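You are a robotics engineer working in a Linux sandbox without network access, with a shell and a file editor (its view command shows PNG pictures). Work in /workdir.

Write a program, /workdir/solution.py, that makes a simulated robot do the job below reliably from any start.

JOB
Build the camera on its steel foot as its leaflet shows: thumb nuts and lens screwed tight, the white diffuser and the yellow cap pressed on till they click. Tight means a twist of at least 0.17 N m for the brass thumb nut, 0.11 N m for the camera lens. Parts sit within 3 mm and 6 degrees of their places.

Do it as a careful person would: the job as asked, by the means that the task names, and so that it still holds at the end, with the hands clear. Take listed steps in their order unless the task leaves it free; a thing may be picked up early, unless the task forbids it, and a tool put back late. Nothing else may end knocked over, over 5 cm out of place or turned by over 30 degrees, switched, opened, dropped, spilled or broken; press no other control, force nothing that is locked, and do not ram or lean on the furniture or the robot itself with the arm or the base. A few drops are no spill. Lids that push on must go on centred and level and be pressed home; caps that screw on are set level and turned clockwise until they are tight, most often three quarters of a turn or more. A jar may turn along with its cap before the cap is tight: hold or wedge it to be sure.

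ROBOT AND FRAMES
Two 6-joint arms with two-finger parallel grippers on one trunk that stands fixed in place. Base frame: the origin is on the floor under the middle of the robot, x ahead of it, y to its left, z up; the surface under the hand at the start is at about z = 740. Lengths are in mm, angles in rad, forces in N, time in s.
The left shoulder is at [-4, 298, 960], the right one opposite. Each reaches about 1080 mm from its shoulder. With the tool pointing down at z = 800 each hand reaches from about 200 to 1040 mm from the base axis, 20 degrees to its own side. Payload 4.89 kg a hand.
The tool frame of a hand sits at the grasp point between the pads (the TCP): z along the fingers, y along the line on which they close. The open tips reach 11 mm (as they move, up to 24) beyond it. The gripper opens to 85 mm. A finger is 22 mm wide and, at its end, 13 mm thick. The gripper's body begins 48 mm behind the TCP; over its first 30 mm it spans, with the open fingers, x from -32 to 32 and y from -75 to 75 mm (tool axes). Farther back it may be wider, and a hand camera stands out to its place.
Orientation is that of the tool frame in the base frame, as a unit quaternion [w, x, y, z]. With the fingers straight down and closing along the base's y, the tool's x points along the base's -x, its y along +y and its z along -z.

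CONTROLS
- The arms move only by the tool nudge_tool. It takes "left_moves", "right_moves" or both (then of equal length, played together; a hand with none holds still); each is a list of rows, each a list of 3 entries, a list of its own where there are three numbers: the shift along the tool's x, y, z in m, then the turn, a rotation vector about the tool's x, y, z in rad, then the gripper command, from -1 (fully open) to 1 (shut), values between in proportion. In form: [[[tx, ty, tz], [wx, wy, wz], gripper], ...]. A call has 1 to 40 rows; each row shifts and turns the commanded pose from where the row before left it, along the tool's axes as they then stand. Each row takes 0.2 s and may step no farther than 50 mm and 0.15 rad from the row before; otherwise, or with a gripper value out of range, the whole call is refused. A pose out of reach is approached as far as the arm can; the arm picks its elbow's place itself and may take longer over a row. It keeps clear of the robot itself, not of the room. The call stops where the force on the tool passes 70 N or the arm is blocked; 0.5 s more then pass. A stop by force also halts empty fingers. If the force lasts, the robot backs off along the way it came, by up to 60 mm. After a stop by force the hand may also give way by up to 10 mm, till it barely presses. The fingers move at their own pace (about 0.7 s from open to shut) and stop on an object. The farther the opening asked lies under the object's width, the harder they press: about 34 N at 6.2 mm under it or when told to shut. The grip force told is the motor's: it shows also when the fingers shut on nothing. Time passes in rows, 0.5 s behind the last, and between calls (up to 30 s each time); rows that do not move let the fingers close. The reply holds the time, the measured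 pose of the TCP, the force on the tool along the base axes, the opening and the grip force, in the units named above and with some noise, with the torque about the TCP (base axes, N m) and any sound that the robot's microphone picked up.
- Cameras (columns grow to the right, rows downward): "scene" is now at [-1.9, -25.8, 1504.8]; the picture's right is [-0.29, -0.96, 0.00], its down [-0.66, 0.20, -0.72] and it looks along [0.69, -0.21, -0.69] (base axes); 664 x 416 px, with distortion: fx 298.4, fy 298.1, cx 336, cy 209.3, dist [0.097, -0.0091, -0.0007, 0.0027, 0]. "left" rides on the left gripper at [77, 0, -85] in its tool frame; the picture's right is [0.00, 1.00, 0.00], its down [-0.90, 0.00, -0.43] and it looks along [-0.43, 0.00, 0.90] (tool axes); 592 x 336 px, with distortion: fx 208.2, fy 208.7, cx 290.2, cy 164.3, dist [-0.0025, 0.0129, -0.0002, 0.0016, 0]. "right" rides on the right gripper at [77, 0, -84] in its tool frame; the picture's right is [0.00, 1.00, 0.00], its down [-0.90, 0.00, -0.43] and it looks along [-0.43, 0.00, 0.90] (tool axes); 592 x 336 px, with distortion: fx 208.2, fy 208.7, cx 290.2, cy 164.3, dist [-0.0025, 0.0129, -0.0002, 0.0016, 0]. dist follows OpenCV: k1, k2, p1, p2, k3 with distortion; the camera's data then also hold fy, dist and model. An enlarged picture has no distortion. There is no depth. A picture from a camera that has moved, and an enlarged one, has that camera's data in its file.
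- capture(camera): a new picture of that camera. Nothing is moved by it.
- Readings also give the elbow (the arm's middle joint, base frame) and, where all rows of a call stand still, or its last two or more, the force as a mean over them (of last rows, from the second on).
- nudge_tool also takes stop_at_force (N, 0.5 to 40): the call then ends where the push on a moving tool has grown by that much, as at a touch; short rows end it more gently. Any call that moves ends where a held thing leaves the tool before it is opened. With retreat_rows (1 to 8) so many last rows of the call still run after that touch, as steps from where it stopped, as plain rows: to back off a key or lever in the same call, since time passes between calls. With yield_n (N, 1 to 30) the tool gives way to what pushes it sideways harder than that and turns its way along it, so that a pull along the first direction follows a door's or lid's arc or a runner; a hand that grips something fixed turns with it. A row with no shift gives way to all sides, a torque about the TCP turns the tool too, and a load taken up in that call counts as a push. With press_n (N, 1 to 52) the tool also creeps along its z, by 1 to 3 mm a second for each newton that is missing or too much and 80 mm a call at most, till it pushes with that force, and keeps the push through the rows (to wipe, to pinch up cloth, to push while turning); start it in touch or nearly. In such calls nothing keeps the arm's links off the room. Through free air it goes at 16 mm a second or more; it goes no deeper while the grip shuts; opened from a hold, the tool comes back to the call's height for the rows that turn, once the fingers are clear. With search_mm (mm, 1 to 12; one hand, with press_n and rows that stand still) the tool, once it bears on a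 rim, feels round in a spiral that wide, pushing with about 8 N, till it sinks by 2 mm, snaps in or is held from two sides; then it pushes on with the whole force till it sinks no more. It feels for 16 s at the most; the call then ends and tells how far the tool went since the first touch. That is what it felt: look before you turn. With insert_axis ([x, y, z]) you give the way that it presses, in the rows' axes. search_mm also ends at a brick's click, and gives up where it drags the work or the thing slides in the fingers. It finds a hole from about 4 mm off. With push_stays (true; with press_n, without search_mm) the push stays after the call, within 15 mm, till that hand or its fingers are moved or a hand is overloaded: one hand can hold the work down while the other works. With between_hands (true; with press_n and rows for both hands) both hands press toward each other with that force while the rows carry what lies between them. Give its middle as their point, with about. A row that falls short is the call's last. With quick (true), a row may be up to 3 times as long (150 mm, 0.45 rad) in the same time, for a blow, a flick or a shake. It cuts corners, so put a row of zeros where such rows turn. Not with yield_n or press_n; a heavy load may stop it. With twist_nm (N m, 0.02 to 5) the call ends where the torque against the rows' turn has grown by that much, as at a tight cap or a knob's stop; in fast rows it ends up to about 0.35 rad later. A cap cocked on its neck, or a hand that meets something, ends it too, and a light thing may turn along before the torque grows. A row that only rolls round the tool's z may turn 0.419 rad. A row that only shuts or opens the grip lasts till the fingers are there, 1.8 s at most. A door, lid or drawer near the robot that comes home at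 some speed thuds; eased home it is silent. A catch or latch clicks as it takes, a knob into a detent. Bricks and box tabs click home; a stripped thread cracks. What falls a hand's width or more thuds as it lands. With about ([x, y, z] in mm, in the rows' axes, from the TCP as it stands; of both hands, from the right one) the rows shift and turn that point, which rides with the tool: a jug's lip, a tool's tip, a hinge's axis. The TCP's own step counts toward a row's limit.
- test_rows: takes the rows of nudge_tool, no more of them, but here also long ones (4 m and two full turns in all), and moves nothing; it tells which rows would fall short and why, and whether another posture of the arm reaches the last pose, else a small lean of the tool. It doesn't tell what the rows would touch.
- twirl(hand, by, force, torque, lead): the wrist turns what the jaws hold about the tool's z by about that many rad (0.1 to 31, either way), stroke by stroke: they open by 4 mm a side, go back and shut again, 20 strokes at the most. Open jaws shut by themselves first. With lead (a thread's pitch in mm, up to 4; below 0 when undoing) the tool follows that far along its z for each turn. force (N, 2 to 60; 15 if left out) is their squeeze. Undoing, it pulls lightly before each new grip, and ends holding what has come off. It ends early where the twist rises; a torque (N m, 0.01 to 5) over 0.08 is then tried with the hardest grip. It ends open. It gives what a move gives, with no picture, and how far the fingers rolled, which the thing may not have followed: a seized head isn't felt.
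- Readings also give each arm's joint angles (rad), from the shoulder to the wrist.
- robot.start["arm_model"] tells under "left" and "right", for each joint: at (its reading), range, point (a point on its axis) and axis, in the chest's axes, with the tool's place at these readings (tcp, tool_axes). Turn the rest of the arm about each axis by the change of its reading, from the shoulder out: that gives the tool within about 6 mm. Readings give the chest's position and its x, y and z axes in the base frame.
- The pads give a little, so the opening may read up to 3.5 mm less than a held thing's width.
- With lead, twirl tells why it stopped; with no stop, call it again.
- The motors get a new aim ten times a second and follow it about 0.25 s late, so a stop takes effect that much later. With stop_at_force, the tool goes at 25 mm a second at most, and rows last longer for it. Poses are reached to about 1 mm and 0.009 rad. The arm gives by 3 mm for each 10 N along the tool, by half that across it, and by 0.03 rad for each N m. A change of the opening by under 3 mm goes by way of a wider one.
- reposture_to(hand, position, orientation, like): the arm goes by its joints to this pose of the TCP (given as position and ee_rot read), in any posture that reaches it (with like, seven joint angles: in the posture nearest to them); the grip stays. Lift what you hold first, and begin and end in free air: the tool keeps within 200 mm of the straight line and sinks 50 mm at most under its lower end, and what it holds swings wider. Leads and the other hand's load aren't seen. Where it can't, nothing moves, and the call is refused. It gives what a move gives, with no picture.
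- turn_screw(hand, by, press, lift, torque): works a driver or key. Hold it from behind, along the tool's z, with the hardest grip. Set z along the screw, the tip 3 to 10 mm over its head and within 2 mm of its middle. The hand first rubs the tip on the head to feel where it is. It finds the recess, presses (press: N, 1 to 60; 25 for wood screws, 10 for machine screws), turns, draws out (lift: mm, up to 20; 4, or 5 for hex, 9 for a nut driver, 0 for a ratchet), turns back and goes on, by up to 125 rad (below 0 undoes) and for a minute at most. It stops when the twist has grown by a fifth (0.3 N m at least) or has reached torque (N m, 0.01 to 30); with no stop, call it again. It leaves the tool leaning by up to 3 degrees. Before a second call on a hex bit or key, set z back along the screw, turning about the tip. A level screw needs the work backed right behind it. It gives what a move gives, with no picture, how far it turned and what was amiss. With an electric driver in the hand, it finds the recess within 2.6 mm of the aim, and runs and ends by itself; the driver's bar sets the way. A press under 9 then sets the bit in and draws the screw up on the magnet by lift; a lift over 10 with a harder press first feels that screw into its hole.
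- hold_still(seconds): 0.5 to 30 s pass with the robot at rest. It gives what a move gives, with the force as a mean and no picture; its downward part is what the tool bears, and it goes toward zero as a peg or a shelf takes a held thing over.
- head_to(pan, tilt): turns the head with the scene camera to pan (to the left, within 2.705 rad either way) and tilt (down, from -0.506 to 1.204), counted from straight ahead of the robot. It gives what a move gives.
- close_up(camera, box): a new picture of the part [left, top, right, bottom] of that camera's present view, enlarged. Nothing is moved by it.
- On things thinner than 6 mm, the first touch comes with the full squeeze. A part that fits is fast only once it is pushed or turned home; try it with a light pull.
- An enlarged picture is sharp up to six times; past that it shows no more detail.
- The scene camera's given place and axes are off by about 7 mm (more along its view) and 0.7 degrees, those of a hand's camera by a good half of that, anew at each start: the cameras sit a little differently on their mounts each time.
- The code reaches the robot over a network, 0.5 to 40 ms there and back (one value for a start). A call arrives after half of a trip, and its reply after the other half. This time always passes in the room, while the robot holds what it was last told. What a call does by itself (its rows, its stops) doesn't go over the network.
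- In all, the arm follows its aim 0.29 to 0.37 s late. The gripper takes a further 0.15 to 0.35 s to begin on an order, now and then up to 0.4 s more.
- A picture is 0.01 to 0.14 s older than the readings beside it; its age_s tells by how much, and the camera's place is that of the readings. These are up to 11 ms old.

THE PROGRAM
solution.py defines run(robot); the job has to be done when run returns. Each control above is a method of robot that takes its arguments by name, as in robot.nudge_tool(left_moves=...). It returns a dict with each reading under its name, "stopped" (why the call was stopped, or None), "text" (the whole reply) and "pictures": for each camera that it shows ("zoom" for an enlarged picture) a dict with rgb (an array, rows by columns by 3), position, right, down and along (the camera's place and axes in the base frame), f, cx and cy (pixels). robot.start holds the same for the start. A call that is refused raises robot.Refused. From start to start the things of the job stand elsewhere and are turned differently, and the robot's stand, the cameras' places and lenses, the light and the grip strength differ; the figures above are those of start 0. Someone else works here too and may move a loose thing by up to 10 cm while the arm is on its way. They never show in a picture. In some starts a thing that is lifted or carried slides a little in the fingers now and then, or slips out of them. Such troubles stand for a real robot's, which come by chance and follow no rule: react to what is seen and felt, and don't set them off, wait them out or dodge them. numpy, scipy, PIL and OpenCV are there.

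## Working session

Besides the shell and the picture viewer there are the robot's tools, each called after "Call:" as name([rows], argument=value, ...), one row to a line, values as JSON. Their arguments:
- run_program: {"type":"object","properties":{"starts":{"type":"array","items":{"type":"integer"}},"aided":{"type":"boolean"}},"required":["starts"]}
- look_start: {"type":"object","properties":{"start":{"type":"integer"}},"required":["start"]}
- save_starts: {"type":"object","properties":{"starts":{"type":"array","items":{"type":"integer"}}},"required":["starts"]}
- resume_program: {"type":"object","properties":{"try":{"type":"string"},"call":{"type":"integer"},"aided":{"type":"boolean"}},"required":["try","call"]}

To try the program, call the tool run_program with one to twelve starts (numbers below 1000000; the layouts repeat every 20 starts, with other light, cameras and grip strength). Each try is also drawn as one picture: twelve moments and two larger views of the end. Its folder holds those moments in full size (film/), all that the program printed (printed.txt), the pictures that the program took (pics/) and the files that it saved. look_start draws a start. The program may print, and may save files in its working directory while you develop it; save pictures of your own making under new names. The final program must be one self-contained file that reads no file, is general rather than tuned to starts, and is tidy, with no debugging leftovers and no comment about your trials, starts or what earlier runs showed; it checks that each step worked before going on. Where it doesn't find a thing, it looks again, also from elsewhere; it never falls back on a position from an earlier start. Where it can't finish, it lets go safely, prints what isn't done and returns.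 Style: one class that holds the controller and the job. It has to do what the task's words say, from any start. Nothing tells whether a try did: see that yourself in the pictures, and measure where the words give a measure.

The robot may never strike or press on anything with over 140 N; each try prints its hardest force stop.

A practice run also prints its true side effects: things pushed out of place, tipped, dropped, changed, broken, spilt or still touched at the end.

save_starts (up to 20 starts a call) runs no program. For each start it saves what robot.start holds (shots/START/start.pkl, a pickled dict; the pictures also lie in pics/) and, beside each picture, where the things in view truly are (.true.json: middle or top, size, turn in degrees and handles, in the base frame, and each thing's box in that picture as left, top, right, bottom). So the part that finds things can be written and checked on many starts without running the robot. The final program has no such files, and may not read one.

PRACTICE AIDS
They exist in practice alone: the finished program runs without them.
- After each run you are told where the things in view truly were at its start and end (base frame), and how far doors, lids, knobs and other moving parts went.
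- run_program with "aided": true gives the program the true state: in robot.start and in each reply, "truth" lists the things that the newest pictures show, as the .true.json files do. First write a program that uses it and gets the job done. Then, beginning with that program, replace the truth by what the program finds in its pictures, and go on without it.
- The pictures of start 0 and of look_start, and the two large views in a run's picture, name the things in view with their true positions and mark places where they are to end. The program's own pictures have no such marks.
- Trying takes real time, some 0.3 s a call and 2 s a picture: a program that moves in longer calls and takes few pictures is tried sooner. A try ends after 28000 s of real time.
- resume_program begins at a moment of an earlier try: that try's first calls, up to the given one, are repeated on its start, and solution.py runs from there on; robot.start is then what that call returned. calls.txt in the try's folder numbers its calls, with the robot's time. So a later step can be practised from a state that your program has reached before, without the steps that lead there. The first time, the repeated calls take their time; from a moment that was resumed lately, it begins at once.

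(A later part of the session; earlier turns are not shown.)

```bash
cd /workdir && cat src/a_model.py
```

```text
"""Builds the inspection camera on its steel foot, step by step as its leaflet shows.

Lengths are in mm and angles in rad. A pose is a 4 x 4 matrix in the base frame. A stance
is (x, y, z, heading, lean): the tool points down, with its camera behind the heading, and
then leans about the line on which its fingers close.
"""
import re
from contextlib import contextmanager, suppress
from itertools import chain, compress, product
from types import SimpleNamespace as Record

import cv2
import numpy as np
from scipy.ndimage import gaussian_filter1d, maximum_filter
from scipy.spatial.transform import Rotation

TABLE = 740.0
STUD = 37.0
PITCH = 0.8
FULL_OPENING = 85.0
HOVER = 80.0
LEANS = (0.0, -0.15, -0.3, -0.45, -0.6, -0.75, -0.9)
SKEWS = (0.0, -0.33, 0.33)
DOWN = np.array([0.0, 0.0, -1.0])
CAMERA_PLACE = np.array([76.8, 0.0, -84.8])
CAMERA_AXES = np.array([[0.0, -0.9027, -0.4303], [1.0, 0.0, 0.0], [0.0, -0.4303, 0.9027]])

# The kit's bay, measured from the table's edge at the yellow tape: u to the back, v to the left.
BAY_U, BAY_V = (-15.0, 420.0), (-75.0, 495.0)
WALL_V, LEAFLET_U, LEAFLET_SLOPE = 497.0, 415.0, 0.42


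def tube(r, z0, z1, bore=0.0, x=0.0, tinted=True):
    return Record(r=r, half=None, bore=bore, z0=z0, z1=z1, x=x, y=0.0, tinted=tinted)


def box(length, width, z0, z1, x=0.0, y=0.0, tinted=True):
    half = np.array([length, width]) / 2
    return Record(r=float(np.hypot(*half)), half=half, bore=0.0, z0=z0, z1=z1, x=x, y=y,
                  tinted=tinted)


def shifted(solid, x, z):
    return Record(**{**vars(solid), 'x': solid.x + x, 'z0': solid.z0 + z, 'z1': solid.z1 + z})


def kind(name, tint, solids, width, tip, count=1, marks=(), under=(), grips=(), reversible=False):
    """A part: its solids, the circles (r, z, x) on its top and the outlines on its underside.

    The fingers close on `width`, with their tips `tip` over its underside. `grips` lists
    the tool's headings against the part's long axis; a round part has none.
    """
    height, radius = max(s.z1 for s in solids), max(s.r for s in solids)
    return Record(name=name, tint=tint, solids=solids, width=width, tip=tip, count=count, marks=marks,
                  under=list(under), grips=grips, reversible=reversible, height=height, radius=radius,
                  size=max(radius, height / 2), middle=np.array([0, 0, height / 2]))


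def stud_holes(z):
    return [(3.0, z, -STUD), (3.0, z, STUD)]


ENDWAYS, SQUARE = (0.0, np.pi), (0.0, np.pi / 2, np.pi, -np.pi / 2)
HOLES = [tube(3, 0, 0, x=x) for x in (-STUD, STUD)]
FOOT = kind('steel foot', None, [box(129.8, 89.4, 0, 13.6)]
            + [s for x in (-STUD, STUD) for s in (tube(4.5, 14, 16.8, x=x), tube(2.5, 17, 65.3, x=x))],
            89.4, 0, grips=ENDWAYS)
POST = kind("foot's stud", None, [tube(2.5, 17, 65.3)], 5, 24)
SPOT = kind('spot to touch', None, [tube(1, 0, 0)], 0, 0)
PROCESSOR = kind('processor board', 'red', [box(88, 44, 0, 1.6), box(24, 24, 1.6, 14.6, tinted=False)],
                 24, 4.5, marks=stud_holes(1.6), under=HOLES, grips=SQUARE)
SPACER = kind('spacer', 'brass', [tube(6, 0, 18, bore=3.3)], 12, 5, count=2,
              under=[tube(3.4, 0, 0)], reversible=True)
SENSOR = kind('sensor board', 'green', [box(88, 44, 0, 1.6), box(24, 24, 1.6, 12.8, tinted=False)],
              24, 4, marks=stud_holes(1.6), under=HOLES, grips=SQUARE)
HOUSING = kind('housing', 'blue', [box(102, 56, 0, 43.1), tube(14, 43, 48.6, bore=10.6, tinted=False)],
               56, 20, marks=stud_holes(43), under=[box(96, 50, 0, 0)], grips=ENDWAYS)
NUT = kind('thumb nut', 'brass', [tube(12.25, 3.5, 14, bore=3.2), tube(7, 0, 3.5)], 24.5, 6.5, count=2,
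           under=[tube(3.2, 0, 0)])
FILTER = kind('colour filter', 'teal', [tube(10, 0, 15.2)], 20, 7.5, marks=[(8.1, 15.2, 0)],
              under=[tube(8.2, 0, 0)], reversible=True)
LENS = kind('lens', 'dark', [tube(19, 0, 24), tube(15, 24, 65)], 30, 42, marks=[(11.1, 65.2, 0)],
            under=[tube(14.5, 0, 0)])
FOCUS = kind('focus ring', 'orange', [tube(21, 0, 12, bore=15.5)], 42, 2.5,
             under=[tube(15.6, 0, 0)], reversible=True)
LIGHT = kind('light ring', 'dotted', [tube(29, 0, 15, bore=15.6, tinted=False), tube(26.7, 15, 15.3, bore=22.5),
                                      tube(19.5, 15, 20, bore=15.6, tinted=False)], 58, 3, under=[tube(15.7, 0, 0)])
DIFFUSER = kind('diffuser', 'white', [tube(29, 0, 9, bore=20)], 58, 2, under=[tube(20.1, 0, 0)], reversible=True)
CAP = kind('dust cap', 'yellow', [tube(18.5, 0, 13)], 37, 4, under=[tube(15.4, 0, 0)])
KINDS = (FOOT, PROCESSOR, SPACER, SENSOR, HOUSING, NUT, FILTER, LENS, FOCUS, LIGHT, DIFFUSER, CAP)
LIGHT_BODY = kind('light ring', 'slate', [tube(29, 0, 15, bore=15.6), tube(19.5, 15, 20, bore=15.6)], 58, 3)
ALIKE = ({'brass', 'yellow'}, {'dark', 'dotted', 'slate'})


def step(part, on, entry, seat, rest=None, x=0.0, torque=0.0, click=False):
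    """A step of the leaflet: a part goes down on another.

    Its underside meets the other at the height `entry`, sinks freely to `rest`,
    and is screwed or pressed on to `seat`.
    """
    return Record(part=part, on=on, entry=entry, seat=seat, rest=rest or seat, x=x, torque=torque, click=click)


STEPS = [step(PROCESSOR, FOOT, 65.3, 17),
         step(SPACER, FOOT, 65.3, 18.6, x=-STUD),
         step(SPACER, FOOT, 65.3, 18.6, x=STUD),
         step(SENSOR, FOOT, 65.3, 36.6),
         step(HOUSING, FOOT, 26, 14),
         step(NUT, FOOT, 65.3, 57, rest=62, x=-STUD, torque=0.17),
         step(NUT, FOOT, 65.3, 57, rest=62, x=STUD, torque=0.17),
         step(FILTER, HOUSING, 62.8, 57),
         step(LENS, HOUSING, 62.8, 57, rest=59.6, torque=0.11),
         step(FOCUS, LENS, 122, 81),
         step(LIGHT, LENS, 122, 93),
         step(DIFFUSER, LIGHT, 113, 108, rest=109, click=True),
         step(CAP, LENS, 122, 116.3, rest=117.5, click=True)]
FINISHED = kind('camera', None, [shifted(solid, each.x, each.seat) for each in STEPS for solid in each.part.solids],
                FOOT.width, 0)
# Beside the bay: a wiring panel, its leads, and a window sill. UNSEEN fills it till it is surveyed.
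FURNITURE = [box(300, 600, 0, 135, x=418, y=-390), box(300, 600, 0, 15, x=150, y=-385),
             box(900, 110, 280, 380, x=-560, y=WALL_V)]
UNSEEN = box(450, 600, 0, 80, x=205, y=210)
HUES = {'red': (0, 8), 'orange': (19, 7), 'brass': (41, 9), 'yellow': (46, 9),
        'green': (136, 14), 'teal': (182, 11), 'blue': (214, 11)}
SHADES = {'dark': (0.7, 0.5), 'slate': (0.95, 0.75), 'white': (1.06, 1.22)}


# ---------------------------------------------------------------- geometry

def among(thing, things):
    return any(thing is other for other in things)


def ranked(results):
    """Results that begin with their score, the best first."""
    return sorted(results, key=lambda result: -result[0])


def best_of(results):
    return ranked(results)[0]


def pose_at(position=(0, 0, 0), turn=(0, 0, 0)):
    pose = np.eye(4)
    pose[:3, :3] = Rotation.from_rotvec(turn).as_matrix()
    pose[:3, 3] = position
    return pose


def apply(pose, points):
    return points @ pose[:3, :3].T + pose[:3, 3]


def unapply(pose, points):
    return (points - pose[:3, 3]) @ pose[:3, :3]


def between(a, b):
    """Pose b as seen from pose a."""
    return np.linalg.solve(a, b)


def turn_of(pose):
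    return Rotation.from_matrix(pose[:3, :3]).as_rotvec()


def yaw_of(pose):
    return float(np.arctan2(pose[1, 0], pose[0, 0]))


def tilt_of(pose):
    return float(np.arccos(np.clip(pose[2, 2], -1, 1)))


def upright(pose):
    return pose_at(pose[:3, 3], [0, 0, yaw_of(pose)])


def middle_of(item):
    return apply(item.pose, item.part.middle)


def on_its_base(item):
    """Whether a part stands upright on the table."""
    return tilt_of(item.pose) < 0.05 and item.pose[2, 3] < TABLE + 2


def wrap(angle):
    return (angle + np.pi) % (2 * np.pi) - np.pi


def stance_axes(stances):
    heading, lean = stances[..., 3], stances[..., 4]
    ahead = np.stack([np.cos(heading), np.sin(heading), 0 * heading], -1)
    side = np.stack([-np.sin(heading), np.cos(heading), 0 * heading], -1)
    along = ahead * np.sin(lean)[..., None] - np.cos(lean)[..., None] * [0, 0, 1]
    return np.stack([np.cross(side, along), side, along], -1)


def stance_pose(stance):
    pose = pose_at(stance[:3])
    pose[:3, :3] = stance_axes(np.asarray(stance, float))
    return pose


def stance_of(pose):
    heading = np.arctan2(-pose[0, 1], pose[1, 1])
    lean = np.arctan2(pose[:2, 2] @ [np.cos(heading), np.sin(heading)], -pose[2, 2])
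    return np.r_[pose[:3, 3], heading, lean]


def stances_along(corners, step, turn):
    """Stances along straight legs, with a pause at each corner."""
    path = [corners[0]]
    for a, b in zip(corners, corners[1:]):
        count = np.ceil(max(np.linalg.norm((b - a)[:3]) / step, np.linalg.norm((b - a)[3:]) / turn))
        if np.linalg.norm((b - a) * [1, 1, 1, 100, 100]) > 1e-6:
            path += list(np.linspace(a, b, int(count) + 1)[0 if len(path) > 1 else 1:])
    return np.array(path if len(path) > 1 else corners[:2])


def tip_depth(opening):
    """How far the fingertips reach beyond the TCP: they advance as the fingers close."""
    return np.sqrt(57.0 ** 2 - ((opening - 12) / 2) ** 2) - 32.9


def wide_for(width):
    """The opening with which the fingers go down round a part."""
    return min(FULL_OPENING, 1.06 * width + 13)


def gripper_solids(opening):
    """What hides things from the hand's own camera, in the tool frame."""
    tip, solids = tip_depth(opening), [box(64, 80, -100, -46)]
    for side in (-1, 1):
        solids += [box(24, 15.5, tip - 39, tip + 0.8, y=side * (opening / 2 + 7)),
                   box(32, 38, tip - 62, tip - 37, y=side * (opening / 2 + 13)),
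                   box(34, 26, -90, -30, y=side * 62)]
    return solids


def gripper_balls(opening):
    """Balls (x, y, z, r) in the tool frame that fill the hand and its camera."""
    tip = tip_depth(opening)
    balls = [(0, 0, -z, 40) for z in (88, 120, 155, 190)]
    balls += [(82, 0, -97, 23), (55, 0, -115, 16), (-38, 0, -100, 22)]
    for side in (-1, 1):
        balls += [(x, side * (opening / 2 + 6.5), tip - z, 7.5) for x in (-5, 5) for z in (7, 17, 27)]
        balls += [(0, side * (opening / 2 + 15), tip - 47, 17)]
        joint, pivot = np.array([side * (opening / 2 + 7), tip - 44.5]), np.array([side * 13, -77.5])
        balls += [(x, *(joint + share * (pivot - joint)), 10) for x in (-10, 10) for share in (0.05, 0.35)]
        balls += [(0, side * 60, -z, 16) for z in (46, 65, 83)]
    return np.array(balls, float)


def gap_to(solid, points):
    """Signed distance of points from a solid (its bore counts as filled)."""
    x, y, z = points[..., 0] - solid.x, points[..., 1] - solid.y, points[..., 2]
    if solid.half is None:
        gaps = [np.hypot(x, y) - solid.r]
    else:
        gaps = [abs(x) - solid.half[0], abs(y) - solid.half[1]]
    gaps = np.array(gaps + [np.maximum(solid.z0 - z, z - solid.z1)])
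    return np.linalg.norm(np.maximum(gaps, 0), axis=0) + np.minimum(gaps.max(0), 0)


def rim(solid, z, radius=None):
    """Points round a solid at the height z."""
    if solid.half is None or radius:
        angle = np.linspace(0, 2 * np.pi, 32, endpoint=False)
        flat = (radius or solid.r) * np.c_[np.cos(angle), np.sin(angle)]
    else:
        flat = solid.half * [(1, 1), (-1, 1), (-1, -1), (1, -1)]
    return np.c_[flat + [solid.x, solid.y], np.full(len(flat), z)]


def hull_points(solids):
    return np.vstack([rim(s, z) for s in solids for z in (s.z0, s.z1)])


def skin_of(part):
    """Points spread over a part's rims."""
    points = []
    for solid in part.solids:
        for z in (solid.z0, solid.z1):
            ring = rim(solid, z)
            points += [ring[::3]] if solid.half is None else list(np.linspace(ring, np.roll(ring, 1, 0), 9)[1:])
    return np.vstack(points)


def flanks_of(part):
    """Where the fingers can close on a fallen part: the part's axis, the width, and points to bear on."""
    body = part.solids[0]
    if body.half is None:
        ends = rim(body, part.height / 2, min(s.r for s in part.solids) - 1.5)
        return [(1, 2 * body.r, np.outer(np.arange(body.z0 + 0.5, body.z1), [0, 0, 1])), (2, part.height, ends)]
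    along = np.arange(-body.half[0] + 1, body.half[0], 1 if body.z1 < 5 else 4)
    face = np.array([(x, 0, z) for x in along for z in np.arange(0.8, body.z1, 4)])
    flanks = [(1, 2 * body.half[1], face)]
    if part is HOUSING:
        corners = rim(box(*(2 * body.half - 3), 0, 0), body.z1 / 2)
        edge = np.vstack(np.linspace(corners, np.roll(corners, 1, 0), 50))
        flanks.append((2, body.z1, edge[abs(edge[:, 0]) > 36]))
    return flanks


def level_poses(part, pose, axis):
    """The poses, near the given one, in which an axis of the part lies level."""
    spins = np.arctan2(pose[2, 1], pose[2, 0]) + np.arange(8 if axis == 1 else 1) * np.pi / 8
    middle, poses = apply(pose, part.middle), []
    for spun in (pose @ pose_at(turn=[0, 0, spin]) for spin in ([0] if part.grips else spins)):
        way = spun[:3, axis]
        if abs(way[2]) < (0.4 if part.grips else 0.12):
            turn = np.cross(way, way * [1, 1, 0]) / np.hypot(*way[:2])
            poses.append(pose_at(middle, turn) @ pose_at(-middle) @ spun)
    return poses


def best_tip(patch, hull, floors):
    """Where the fingertips cover most of a patch, and how much they cover; all in the tool's axes.

    They keep the part's hull off the palm, and stay over the floors (way down, distance).
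    """
    x, z = (grid.ravel() for grid in np.meshgrid(np.arange(patch[:, 0].min() - 8, patch[:, 0].max() + 8),
                                                 np.arange(patch[:, 2].min(), hull[:, 2].min() + 60)))
    free = np.all([x * down[0] + 11 * abs(down[0]) + z * down[2] < far - 1.3 for down, far in floors], axis=0)
    if not free.any():
        return None, 0
    x, z = x[free], z[free]
    covered = (abs(x[:, None] - patch[:, 0]) < 9.5) & (abs(z[:, None] - patch[:, 2] - 14) < 13)
    cover = np.minimum(covered.sum(1), 18)
    off_centre = abs(covered @ patch[:, 0] / np.maximum(covered.sum(1), 1) - x)
    best = np.argmax(cover - 0.05 * z - 0.1 * off_centre)
    return np.array([x[best], patch[0, 1], z[best]]), cover[best]


def edges_of(part, eye):
    """Points, directions and weights of a part's edges, for an eye in the part's frame."""
    found = []

    def circle(r, z, x, weight):
        angle = np.linspace(0, 2 * np.pi, int(np.clip(3.5 * r, 18, 64)), endpoint=False)
        cos, sin = np.cos(angle), np.sin(angle)
        found.append(np.c_[x + r * cos, r * sin, z + 0 * cos, -sin, cos, 0 * cos, weight + 0 * cos])

    def line(a, b, weight):
        length = np.linalg.norm(b - a)
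        if length > 4:
            share = np.linspace(1.5 / length, 1 - 1.5 / length, int(np.clip(length / 2, 4, 28)))
            found.append(np.c_[a + np.outer(share, b - a),
                               np.tile(np.r_[(b - a) / length, weight], (len(share), 1))])
< truncated lines 352-634 >
...xels = project(view, apply(pose, points + shifts))
    grain = reach / 12 * view.f / np.linalg.norm(pose[:3, 3] - view.pose[:3, 3])
    tones = cv2.GaussianBlur(view.tones, (0, 0), max(0.6, 0.5 * grain))
    dx, dy = (sample(cv2.Sobel(tones, cv2.CV_32F, *order) / 8, pixels) for order in ((1, 0), (0, 1)))
    cos, sin = along[:, :1], along[:, 1:]
    steep = np.linalg.norm(dy * cos - dx * sin, axis=2) - 1.5 * np.linalg.norm(dx * cos + dy * sin, axis=2)
    worth = np.sqrt(np.clip(steep, 0, 0.8)) @ weights * (1 - 0.08 * (shifts ** 2).sum((1, 2)) / reach ** 2)
    return pose @ pose_at(shifts[worth.argmax(), 0])


def lying_spread(part, shift=20.0):
    """The leeway of a part that stands on the table."""
    return np.array([shift, shift, 0, 0, 0, shift / 40 if part.grips else 0])


def level_grid(frame, us, vs, z):
    u, v = np.meshgrid(us, vs, indexing='ij')
    return apply(frame, np.dstack([u, v, np.full(u.shape, z)]))


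def from_above(view, image, grid):
    """An image redrawn on a level grid of points."""
    ahead = unapply(view.pose, grid)[..., 2] > 20
    return sample(image, np.where(ahead[..., None], np.clip(project(view, grid), -9, 3000), -9))


def find_tape(views):
    """The bay's frame: where the leftmost yellow tape meets the table's edge, x along the tape."""
    grid = level_grid(np.eye(4), np.arange(200, 1250, 2.0), np.arange(-800, 800, 2.0), TABLE)
    points, lines = [], []
    for view in views:
        light, warm, yellow = np.moveaxis(from_above(view, view.tones, grid), -1, 0)
        yellow = np.maximum(yellow - abs(warm - 0.2 * yellow), 0) / (light + 2)
        thin = (cv2.morphologyEx(yellow, cv2.MORPH_TOPHAT, disc(5)) > 0.09).astype(np.uint8)
        thin = cv2.morphologyEx(thin, cv2.MORPH_OPEN, np.ones((2, 2), np.uint8))
        points.append(grid[thin > 0][:, :2])
        found = cv2.HoughLinesP(thin, 1, np.pi / 360, 50, minLineLength=60, maxLineGap=6)
        for c0, r0, c1, r1 in [] if found is None else found[:, 0]:
            a, b = sorted([grid[r0, c0, :2], grid[r1, c1, :2]], key=np.linalg.norm)
            lines.append((a, (b - a) / np.linalg.norm(b - a), np.linalg.norm(b - a)))
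    if not lines:
        return None
    way = max(lines, key=lambda line: line[2])[1]
    left = np.array([-way[1], way[0]])
    start, way, _ = max((line for line in lines if line[1] @ way > 0.99),
                        key=lambda line: line[0] @ left + 0.1 * line[2])
    points = np.vstack(points)
    for width in (14, 10, 8):
        near = points[abs((points - start) @ [-way[1], way[0]]) < width]
        line = cv2.fitLine(near.astype(np.float32), cv2.DIST_HUBER, 3, 0.01, 0.001).ravel()
        start, way = line[2:].astype(float), line[:2] * np.sign(line[:2] @ way)
    along = np.sort((near - start) @ way)
    front = along[np.argmax(along[12:] - along[:-12] < 12)]
    frame = pose_at([*(start + front * way), TABLE], [0, 0, np.arctan2(way[1], way[0])])
    return frame @ pose_at([front_edge(views, frame), 0, 0])


def front_edge(views, frame):
    """How far the table's edge lies from the first piece of tape that is in sight."""
    us, steps = np.arange(-160.0, 12.0), []
    grid = level_grid(frame, us, np.arange(-250.0, 460.0, 5), 0)
    for view in views:
        tone = from_above(view, view.tones[..., 0], grid)
        seen = cv2.erode(from_above(view, hand_mask(view), grid), np.ones((13, 1))) > 0.99
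        step = abs(gaussian_filter1d(tone, 2, axis=0, order=1))
        steps.append([np.median(row[ok]) if ok.sum() > 25 else 0 for row, ok in zip(step, seen)])
    steps = np.max(steps, axis=0)
    peaks = np.flatnonzero((steps == maximum_filter(steps, 9)) & (steps > max(0.03, 0.3 * steps.max())))
    return us[peaks[-1]] if len(peaks) else -7.0


def in_bay(bay, point, margin=0.0):
    u, v, _ = unapply(bay, point)
    return (BAY_U[0] - margin < u < BAY_U[1] + margin) and (BAY_V[0] - margin < v < BAY_V[1] + margin)


def hand_mask(view):
    """0 where the hand or its load fills the picture, else 1."""
    mask = np.ones(view.rgb.shape[:2], np.uint8)
    for solids, pose, _ in view.hand:
        for solid in solids:
            paint(mask, project(view, apply(pose, hull_points([solid]))), 0)
    return mask.astype(np.float32)


def colour_maps(view, part, bay, items=()):
    """Where a view shows a part's colour, and where that tells something: not on the tape or like items."""
    known = hand_mask(view)
    tint = tint_map(view, part.tint) * known
    family = next((family for family in ALIKE if part.tint in family), {part.tint})
    others = [apply(item.pose, hull_points(item.part.solids)) for item in items if item.part.tint in family]
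    if 'yellow' in family:
        tape = apply(bay, hull_points([box(620, 17, 0, 0, x=305)]))
        others.append(np.vstack([np.linspace(tape[i - 1], tape[i], 40) for i in range(4)]))
    for points in others:
        points = points[unapply(view.pose, points)[:, 2] > 40]
        if len(points):
            known = known * paint(np.ones(known.shape, np.uint8), project(view, points), 0)
    return tint, known


def blobs(view, tint, known, part):
    """The places on the table where a colour map has a patch of a part's size, the plainest first."""
    size = part.radius * pixels_per_mm(view)
    shrink = min(1.0, 8 / size)
    small = cv2.resize(tint * (0.4 + 0.6 * known), None, fx=shrink, fy=shrink, interpolation=cv2.INTER_AREA)
    near, wide = (cv2.GaussianBlur(small, (0, 0), share * size * shrink) for share in (0.7, 1.5))
    blurred = near - 0.8 * wide
    peaks = np.argwhere((blurred == maximum_filter(blurred, 7)) & (blurred > 0.03))
    return [on_level(view, (peak[::-1] + 0.5) / shrink, TABLE + part.height / 2)
            for peak in sorted(peaks, key=lambda peak: -blurred[tuple(peak)])]


def colour_patches(view, part, bay):
    """Where a patch of a standing part's colour and shape lies on the table, as a list of (score, pose)."""
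    maps = colour_maps(view, part, bay)
    places = [place for place in blobs(view, *maps, part) if in_bay(bay, place, 15)]
    yaws = np.arange(0, np.pi, np.pi / 15) if part.grips else [0.0]
    found = [best_of(match_stencil(view, *maps, part, pose_at([*place[:2], TABLE], [0, 0, yaw])) for yaw in yaws)
             for place in places[:4 if part.grips else 24]]
    return [(score, pose) for score, pose in found if score > 0.3 and in_bay(bay, pose[:3, 3], 5)]


def search_part(view, part, bay):
    """Where both colour and edges show a part standing on the table, as a list of (score, pose)."""
    found = []
    for _, pose in colour_patches(view, part, bay):
        pose, reach = (pose, 5.0) if part.grips else (snap(view, part, pose, 4.5), 1.2)
        pose, edges = fit_edges([view], part, pose, lying_spread(part), reach)
        found.append((edges * slide_stencil(view, *colour_maps(view, part, bay), part, pose, 0)[0], pose))
    return ranked(found)


def match_stencil(view, tint, known, part, pose):
    """Slides a part over its level to where it agrees best with a colour map."""
    for reach in (0.9 * part.radius, 3):
        score, shift = slide_stencil(view, tint, known, part, pose, reach)
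        middle = apply(pose, part.middle)
        pose = pose_at(on_level(view, project(view, middle) + shift, middle[2]) - middle) @ pose
    return score, pose


def rests_of(part):
    """For each side on which a part can lie, its turns about the vertical, as poses about its middle."""
    sides = [([0, 0, 0], 15 if part.grips else 1)]
    if not part.reversible:
        sides.append(([np.pi, 0, 0], sides[0][1]))
    if part not in (PROCESSOR, SENSOR):
        axes = ([1, 0, 0], [0, 1, 0]) if part.grips else ([1, 0, 0],)
        sides += [(np.multiply(axis, way * np.pi / 2), 15) for axis in axes for way in (1, -1)[:2 - part.reversible]]
    return [[pose_at(turn=[0, 0, yaw]) @ pose_at(turn=turn) @ pose_at(-part.middle)
             for yaw in np.arange(count) * np.pi / count] for turn, count in sides]


def flipped(part, pose):
    """The pose that has a part's body in the same place, but the other way up."""
    return pose @ pose_at([0, 0, part.solids[0].z0 + part.solids[0].z1], [np.pi, 0, 0])


def tilted(part, pose, angle):
    """A pose turned either way about each of the part's axes that matter."""
    return [pose @ pose_at(part.middle, way * axis) @ pose_at(-part.middle)
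            for axis in np.eye(3)[:3 if part.grips else 2] for way in (-angle, angle)]


def on_table(part, pose):
    """A pose raised or lowered till the part lies on the table."""
    return pose_at([0, 0, TABLE - apply(pose, hull_points(part.solids))[:, 2].min()]) @ pose


def looks_of(part):
    """The light ring is known by its lamps or, where they do not show, by its body."""
    return [LIGHT, LIGHT_BODY] if part is LIGHT else [part]


def search_fallen(view, part, bay, items):
    """Where a part may lie on any of its sides, as a list of (score, pose); `items` are known to be others."""
    found = []
    for look in looks_of(part):
        maps = colour_maps(view, look, bay, items)
        for place in [place for place in blobs(view, *maps, look) if in_bay(bay, place, 60)][:5]:
            poses = [best_of(match_stencil(view, *maps, look, on_table(part, pose_at(place) @ rest))
                             for rest in rests[::2]) for rests in rests_of(part)]
            found.append(best_of((score * (0.3 + fit_edges([view], part, pose, lying_spread(FOOT), 4)[1]), pose)
                                 for score, pose in poses))
    return ranked(found)


def match_views(views, maps, part, pose, reach):
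    """Shifts a part to where it agrees best with the colour maps of several views: (score, pose)."""
    middle, matrix, vector, scores = apply(pose, part.middle), 0.002 * np.eye(3), np.zeros(3), []
    for view, (tint, known) in zip(views, maps):
        score, shift = slide_stencil(view, tint, known, part, pose, reach)
        ray = ray_through(view, project(view, middle) + shift)
        across = max(score, 0) ** 2 * (np.eye(3) - np.outer(ray, ray) / (ray @ ray))
        matrix, vector = matrix + across, vector + across @ (view.pose[:3, 3] - middle)
        scores.append(score)
    return np.mean(scores), pose_at(np.linalg.solve(matrix, vector)) @ pose


def coloured_poses(views, maps, part, middle):
    """Poses near a point, for each of a part's sides, in which it agrees with the colour maps."""
    middle = apply(match_views(views, maps, part, pose_at(middle - part.middle), 35)[1], part.middle)
    found = []
    for rests in rests_of(part):
        poses = ranked(match_views(views, maps, part, pose_at(middle) @ rest, 0.6 * part.size) for rest in rests)
        poses = [match_views(views, maps, part, pose, 3) for _, pose in poses[:2]]
        best = poses[0]
        for angle in (0.25, 0.25, 0.25, 0.12, 0.12, 0.06):
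            best = best_of([best] + [match_views(views, maps, part, pose, 3) for pose in tilted(part, best[1], angle)])
        found += [pose for _, pose in poses] + [on_table(part, poses[0][1]), best[1]]
    return found


def fit_freely(views, part, middle, bay, items, hints):
    """A part's pose, however it lies near a point, from close views; and how well they bear it out.

    `hints` are poses that are worth a try.
    """
    looks = [([colour_maps(view, look, bay, items) for view in views], look) for look in looks_of(part)]
    others = [(item.part.solids, item.pose, 0.5) for item in items
              if np.linalg.norm(item.pose[:2, 3] - middle[:2]) < item.part.radius + part.size + 50]
    spread = np.array([5, 5, 5, 0.2, 0.2, 0.2 * bool(part.grips)])

    def fit(pose):
        pose, share = fit_edges(views, part, pose, spread, 1.5 + 0.08 * part.size, others, pose)
        terms = [edge_terms(view, part, pose, 0.6, edges_seen(view, part, pose, others)) for view in views]
        surplus = sum(borne_out(some) - 0.45 * some.weight.sum() for some in terms if some)
        colour = max(0.05, *(match_views(views, *look, pose, 0)[0] for look in looks))
        return surplus * colour ** np.sign(surplus), pose, share * min(1.0, colour / 0.25)

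    starts = [pose for look in looks for pose in coloured_poses(views, *look, middle)]
    starts += [pose for pose in hints if np.linalg.norm(apply(pose, part.middle) - middle) < 45]
    best = best_of(fit(pose) for pose in starts)
    for _ in range(3):
        before, pose, share = best
        starts = [flipped(part, pose), pose] + (tilted(part, pose, 0.2) if 0.25 < share < 0.85 else [])
        best = best_of([best] + [fit(pose) for pose in starts])
        if best[0] < before + 5:
            break
    _, pose, share = best
    return flipped(part, pose) if part.reversible and pose[2, 2] < 0 else pose, share


def search_foot(view, bay, others):
    """Where the foot may lie, by the straight edges of its plate, as a list of (score, pose)."""
    step, plate = 1.5, FOOT.solids[0]
    us, vs = np.arange(BAY_U[0] - 20, BAY_U[1], step), np.arange(BAY_V[0], BAY_V[1], step)
    grid = level_grid(bay, us, vs, plate.z1)
    known = hand_mask(view).astype(np.uint8)
    for solids, pose, _ in others:
        paint(known, project(view, apply(pose, hull_points(solids))), 0)
    known = cv2.erode(from_above(view, known.astype(np.float32), grid), np.ones((7, 7))) > 0.99
    tone = from_above(view, cv2.GaussianBlur(view.tones[..., 0], (0, 0), 0.8), grid)
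    slopes = np.dstack([cv2.Sobel(tone, cv2.CV_32F, 0, 1), cv2.Sobel(tone, cv2.CV_32F, 1, 0)]) / 8
    middle, (long, short) = np.array(tone.shape[::-1]) / 2, np.round(plate.half / step).astype(int)
    size, found = int(2 * np.hypot(*middle)), []
    for yaw in np.arange(0, np.pi / 2, np.pi / 60):
        axes = np.array([[np.cos(yaw), np.sin(yaw)], [-np.sin(yaw), np.cos(yaw)]])
        warp = np.c_[axes[::-1, ::-1], size / 2 - axes[::-1, ::-1] @ middle]
        parts = abs(slopes @ axes.T.astype(np.float32))
        edges = [cv2.warpAffine(ramp(parts[..., i] - 2 * parts[..., 1 - i], 0.02, 0.12) * known,
                                warp, (size, size)) for i in (0, 1)]
        edges = [cv2.dilate(edges[0], np.ones((3, 1))), cv2.dilate(edges[1], np.ones((1, 3)))]
        for turn, (a, b) in enumerate([(long, short), (short, long)]):
            ends, sides = cv2.blur(edges[0], (2 * b, 1)), cv2.blur(edges[1], (1, 2 * a))
            ends, sides = np.sqrt(abs(ends)), np.sqrt(abs(sides))
            total = np.roll(ends, a, 0) + np.roll(ends, -a, 0) + np.roll(sides, b, 1) + np.roll(sides, -b, 1)
            _, best, _, place = cv2.minMaxLoc(total)
            column, row = cv2.invertAffineTransform(warp) @ [*place, 1]
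            found.append((best, bay @ pose_at([us[0] + row * step, vs[0] + column * step, 0],
                                              [0, 0, yaw + turn * np.pi / 2])))
    found = [fit_edges([view], FOOT, pose, lying_spread(FOOT), 3.5, others)[::-1]
             for _, pose in ranked(found)[:3]]
    return ranked(result for result in found if in_bay(bay, result[1][:3, 3], -40))
```

```bash
cd /workdir && sed -n 350,636p src/a_model.py
```

```text
            found.append(np.c_[a + np.outer(share, b - a),
                               np.tile(np.r_[(b - a) / length, weight], (len(share), 1))])

    for s in part.solids + part.under:
        high, low = (0.5, 1) if eye[2] < 0 else (1, 0.5 if s.z0 == 0 else 0.3)
        high = high if s.z1 > 0 else float(eye[2] < 0)
        if s.half is None:
            circle(s.r - 0.1, s.z1 - 0.1, s.x, high)
            if s.z1 - s.z0 > 1:
                circle(s.r - 0.1, s.z0 + 0.3, s.x, low)
            if s.bore and not any(upper.z0 == s.z1 and upper.bore == s.bore for upper in part.solids):
                circle(s.bore, s.z1 - 0.1, s.x, high)
            towards = np.arctan2(eye[1], eye[0] - s.x)
            spread = np.arccos(min(1.0, s.r / np.hypot(eye[1], eye[0] - s.x)))
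            for angle in (towards - spread, towards + spread):
                x, y = s.x + s.r * np.cos(angle), s.r * np.sin(angle)
                line(np.array([x, y, s.z0]), np.array([x, y, s.z1]), 1)
        else:
            weight = 1 if s.tinted else 0.3
            top, bottom = rim(s, s.z1 - 0.1), rim(s, s.z0 + 0.2)
            for i in range(4):
                line(top[i - 1], top[i], high * weight)
                if s.z1 > 0:
                    line(bottom[i - 1], bottom[i], low * weight)
                    line(bottom[i], top[i], 0.7 * weight)
    for r, z, x in part.marks:
        circle(r, z, x, 1)
    found = np.vstack(found)
    return found[:, :3], found[:, 3:6], found[:, 6]


def hidden(points, eye, bodies):
    """Which points the bodies (solids, pose, margin) hide from the eye."""
    rays = eye - points
    lengths = np.linalg.norm(rays, axis=1, keepdims=True)
    steps = np.r_[np.arange(0, 8, 0.8), np.arange(8, min(170, lengths.min() - 15), 1.6)]
    marched = points[:, None] + (rays / lengths)[:, None] * steps[:, None]
    result = np.zeros(len(points), bool)
    for solids, pose, margin in bodies:
        x, y, z = np.moveaxis(unapply(pose, marched), -1, 0)
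        for s in solids:
            inside = (z > s.z0 - margin) & (z < s.z1 + margin)
            if s.half is None:
                square = (x - s.x) ** 2 + y ** 2
                inside &= square < (s.r + margin) ** 2
                if s.bore:
                    inside &= square > (s.bore - margin) ** 2
            else:
                inside &= (abs(x - s.x) < s.half[0] + margin) & (abs(y - s.y) < s.half[1] + margin)
            result |= inside.any(1)
    return result


# ---------------------------------------------------------------- pictures

def make_view(picture):
    """A picture without distortion and colour cast, with its camera's pose."""
    rgb, f, cx, cy = picture['rgb'], picture['f'], picture['cx'], picture['cy']
    if picture.get('dist') is not None:
        ideal = np.array([[f, 0, cx], [0, f, cy], [0, 0, 1]])
        real = np.array([[f, 0, cx], [0, picture['fy'], cy], [0, 0, 1]])
        rgb = cv2.undistort(rgb, real, np.array(picture['dist'], float), None, ideal)
    rgb = rgb.astype(np.float32)
    some = rgb[::4, ::4].reshape(-1, 3)
    grey = some[(np.ptp(some, axis=1) < 0.25 * some.max(1)) & (some.max(1) > 45)]
    if len(grey) > 300:
        rgb /= np.median(grey / grey.mean(1, keepdims=True), axis=0)
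    pose = pose_at(picture['position'])
    pose[:3, :3] = Rotation.from_matrix(
        np.array([picture['right'], picture['down'], picture['along']]).T).as_matrix()
    red, green, blue = np.moveaxis(np.sqrt(rgb + 4), -1, 0)
    tones = np.dstack([(red + green + blue) / 3, red - green, (red + green) / 2 - blue])
    return Record(rgb=rgb, tones=tones, pose=pose, told=pose, f=f, centre=np.array([cx, cy]),
                  size=np.array(rgb.shape[1::-1]), hand=[], tints={})


def project(view, points):
    local = unapply(view.pose, points)
    return view.f * local[..., :2] / np.maximum(local[..., 2:], 1.0) + view.centre


def ray_through(view, pixel):
    return view.pose[:3, :3] @ np.r_[(np.asarray(pixel) - view.centre) / view.f, 1]


def on_level(view, pixel, z):
    """Where the ray through a pixel meets the level z."""
    ray = ray_through(view, pixel)
    return view.pose[:3, 3] + ray * (z - view.pose[2, 3]) / min(ray[2], -0.02)


def sample(image, pixels):
    return cv2.remap(image, pixels.astype(np.float32), None, cv2.INTER_LINEAR)


def in_picture(view, pixels, border=3):
    return ((pixels > border) & (pixels < view.size - 1 - border)).all(-1)


def ramp(values, low, high):
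    return np.clip((values - low) / (high - low), 0, 1)


def disc(radius):
    return cv2.getStructuringElement(cv2.MORPH_ELLIPSE, (2 * max(1, round(radius)) + 1,) * 2)


def pixels_per_mm(view):
    """The scale of the table in the middle of a picture."""
    return view.f / unapply(view.pose, on_level(view, view.size / 2, TABLE))[2]


def tint_map(view, tint):
    """How well each pixel (0 to 1) agrees with a colour."""
    if tint not in view.tints:
        rgb = cv2.GaussianBlur(view.rgb, (0, 0), 0.7)
        red, green, blue = np.moveaxis(rgb / (rgb.max(2, keepdims=True) + 12), -1, 0)
        a, b = red - (green + blue) / 2, 0.866 * (green - blue)
        strength = np.hypot(a, b)
        if tint in HUES:
            hue, width = HUES[tint]
            off = abs(np.degrees(wrap(np.arctan2(b, a) - np.radians(hue))))
            match = ramp(off, 1.7 * width, width) * ramp(strength, 0.17, 0.34)
        elif tint == 'dotted':
            per_mm, light = pixels_per_mm(view), rgb[..., :2].mean(2) + 8
            dots = ramp(light / cv2.morphologyEx(light, cv2.MORPH_OPEN, disc(3.5 * per_mm)), 1.25, 1.6)
            match = cv2.dilate(dots * ramp(green - blue, 0.03, 0.1) * ramp(strength, 0.6, 0.45), disc(1.9 * per_mm))
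        else:
            ratio = rgb.mean(2) / table_brightness(view, rgb.mean(2), strength < 0.2)
            match = ramp(ratio, *SHADES[tint]) * ramp(strength, 0.36, 0.24)
            if tint == 'slate':
                match *= 0.5 + 0.5 * ramp(blue - green, 0, 0.04)
        view.tints[tint] = match.astype(np.float32)
    return view.tints[tint]


def table_brightness(view, brightness, grey):
    """The brightness of the bare table round each pixel."""
    typical = np.percentile(brightness[grey], 60) if grey.any() else brightness.mean()
    plain = np.where(grey & (brightness > 0.45 * typical), brightness, typical)
    shrink = min(1.0, max(view.pose[2, 3] - TABLE, 100) / view.f / 4)
    small = cv2.resize(plain, None, fx=shrink, fy=shrink, interpolation=cv2.INTER_AREA)
    small = cv2.medianBlur(np.clip(small, 1, 255).astype(np.uint8), 27)
    return cv2.resize(cv2.blur(small.astype(np.float32), (5, 5)), brightness.shape[::-1])


def paint(canvas, pixels, value):
    outline = cv2.convexHull(np.round(np.clip(pixels, -2000, 3000) * 8).astype(np.int32))
    cv2.fillConvexPoly(canvas, outline, value, shift=3)
    return canvas


def stencil(view, part, pose, corner, scale, shape):
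    """A part's image in a window: 1 where it has its colour, 2 where another, else 0."""
    canvas = np.zeros(shape, np.uint8)

    def pixels(points):
        return (project(view, apply(pose, points)) - corner) * scale

    eye = unapply(pose, view.pose[:3, 3])[2]
    for s in sorted(part.solids, key=lambda s: s.z1 * eye):
        paint(canvas, pixels(hull_points([s])), 1 if s.tinted else 2)
        if s.bore and eye > s.z1:
            paint(canvas, pixels(rim(s, s.z1, s.bore)), 2)
    for r, z, x in part.marks:
        if eye > z:
            paint(canvas, pixels(rim(tube(0.85 * r, z, z, x=x), z)), 2)
    bore = min(s.bore for s in part.solids)
    if bore > 10:
        ends = [paint(np.zeros(shape, np.uint8), pixels(rim(part.solids[0], z, bore)), 1)
                for z in (0, part.height)]
        canvas[(ends[0] & ends[1]) > 0] = 0
    return canvas


def slide_stencil(view, tint, known, part, pose, reach):
    """The best agreement of a part's image with a colour map near a pose, and its shift."""
    pixels = project(view, apply(pose, hull_points(part.solids)))
    per_mm = view.f / max(unapply(view.pose, apply(pose, part.middle))[2], 50)
    scale = min(1.0, 26 / (part.size * per_mm))
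    band = 1 + max(2, round(min(0.35 * part.radius + 1, 6) * per_mm * scale))
    slack = int(reach * per_mm * scale) + 1
    corner = pixels.min(0) - (band + 1) / scale
    width, height = np.minimum(np.ptp(pixels, axis=0) * scale, 200).astype(int) + 2 * band + 3
    drawn = stencil(view, part, pose, corner, scale, (height, width))
    inner, outer = drawn == 1, (cv2.dilate(drawn, disc(band)) > 0) & (cv2.dilate(drawn, disc(1)) == 0)
    warp = np.c_[np.eye(2) * scale, slack - corner * scale]
    size = (width + 2 * slack, height + 2 * slack)
    tint, known = cv2.warpAffine(tint, warp, size), cv2.warpAffine(known, warp, size)

    def total(image, mask):
        return cv2.matchTemplate(image, mask.astype(np.float32), cv2.TM_CCORR)

    within = total(tint * (0.45 + 0.55 * known), inner) / (inner.sum() + 1)
    around = total(tint * known, outer) / np.maximum(total(known, outer), 0.5 * outer.sum() + 1)
    _, best, _, place = cv2.minMaxLoc(within - around)
    return best, (np.array(place) - slack) / scale


def edge_terms(view, part, pose, reach, seen):
    """How far the picture's edges lie from a part's, with the slopes for part and camera."""
    points, directions, weights = edges_of(part, unapply(pose, view.pose[:3, 3]))
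    world = apply(pose, points)
    pixels = project(view, world)
    keep = seen & in_picture(view, pixels)
    if not keep.any():
        return None
    points, world, pixels, weights = points[keep], world[keep], pixels[keep], weights[keep]
    along = project(view, world + 0.1 * directions[keep] @ pose[:3, :3].T) - pixels
    along /= np.linalg.norm(along, axis=1, keepdims=True) + 1e-9
    across = along[:, ::-1] * [-1, 1]
    local = unapply(view.pose, world)
    per_pixel = local[:, 2] / view.f
    span = max(1.5, reach / per_pixel.mean())
    offsets = np.arange(-np.ceil(span) - 2, np.ceil(span) + 2.1, 0.5)
    lines = pixels[:, None] + offsets[:, None] * across[:, None]
    profiles = sum(sample(view.tones, lines + k * along[:, None]) for k in (-2, -1, 0, 1, 2)) / 5
    steep = np.linalg.norm(gaussian_filter1d(profiles, 1.5, axis=1, order=1), axis=2)
    peaks = (steep[:, 1:-1] >= steep[:, :-2]) & (steep[:, 1:-1] >= steep[:, 2:])
    worth = peaks * np.sqrt(steep[:, 1:-1]) * np.exp(-0.7 * (offsets[1:-1] / span) ** 2)
    best, row = worth.argmax(1) + 1, np.arange(len(points))
    before, peak, after = (steep[row, best + k] for k in (-1, 0, 1))
    found = offsets[best] + 0.25 * np.clip(
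        (before - after) / np.minimum(before - 2 * peak + after, -1e-6), -1, 1)
    pull = np.c_[across, -(across * local[:, :2]).sum(1) / local[:, 2]]
    own = pull @ view.pose[:3, :3].T @ pose[:3, :3]
    return Record(off=found * per_pixel, weight=weights, grain=per_pixel.mean(),
                  clear=ramp(peak, 0.025, 0.1) * (worth.max(1) > 0),
                  part=np.c_[own, np.cross(points, own)], camera=-np.c_[pull, np.cross(local, pull)])


def edges_seen(view, part, pose, others=()):
    eye = view.pose[:3, 3]
    points, _, weights = edges_of(part, unapply(pose, eye))
    return (weights > 0) & ~hidden(apply(pose, points), eye, [(part.solids, pose, -0.4)] + view.hand + list(others))


def trust(terms, reach):
    """Weights that let stray edges count for little."""
    scale = max(0.3 * reach, 0.4 * terms.grain)
    return terms.weight * terms.clear / (1 + (terms.off / scale) ** 2) / (0.25 + terms.grain ** 2)


def borne_out(terms):
    """How much of a part's visible edges the picture shows."""
    return float((terms.weight * terms.clear) @ (abs(terms.off) < 0.3 + 0.6 * terms.grain))


def support(terms):
    """The share of a part's visible edges that the picture shows."""
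    return borne_out(terms) / max(terms.weight.sum(), 15)


def fit_edges(views, part, pose, spread, reach=2.5, others=(), frame=np.eye(4)):
    """Refines a pose on the pictures' edges; `spread` is its leeway along and about the frame's axes."""
    axes = np.kron(np.eye(2), pose[:3, :3].T @ frame[:3, :3])
    stiffness = axes / np.maximum(spread, 1e-4) ** 2 @ axes.T
    moved, seen, all_terms = np.zeros(6), None, []
    for index, near in enumerate(np.geomspace(reach, min(reach, 0.6), 8)):
        if index in (0, 4):
            seen = [edges_seen(view, part, pose, others) for view in views]
        all_terms = [edge_terms(view, part, pose, near, s) for view, s in zip(views, seen)]
        all_terms = [terms for terms in all_terms if terms]
        matrix, vector = stiffness, -stiffness @ moved
        for terms in all_terms:
            weighted = terms.part.T * trust(terms, near)
            matrix, vector = matrix + weighted @ terms.part, vector + weighted @ terms.off
        step = np.linalg.solve(matrix, vector)
        moved += step
        pose = pose @ pose_at(step[:3], step[3:])
    return pose, float(np.mean([support(terms) for terms in all_terms] or [0]))


def snap(view, part, pose, reach, others=()):
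    """Shifts a part across its axis to where its edges meet the most of the picture's."""
    points, directions, weights = edges_of(part, unapply(pose, view.pose[:3, 3]))
    seen = edges_seen(view, part, pose, others)
    if not seen.any():
        return pose
    points, directions, weights = points[seen], directions[seen], weights[seen]
    along = project(view, apply(pose, points + 0.1 * directions)) - project(view, apply(pose, points))
    along /= np.linalg.norm(along, axis=1, keepdims=True) + 1e-9
    steps = np.linspace(-reach, reach, 25)
    shifts = np.stack(np.meshgrid(steps, steps, [0]), -1).reshape(-1, 1, 3)
    pixels = project(view, apply(pose, points + shifts))
    grain = reach / 12 * view.f / np.linalg.norm(pose[:3, 3] - view.pose[:3, 3])
    tones = cv2.GaussianBlur(view.tones, (0, 0), max(0.6, 0.5 * grain))
```

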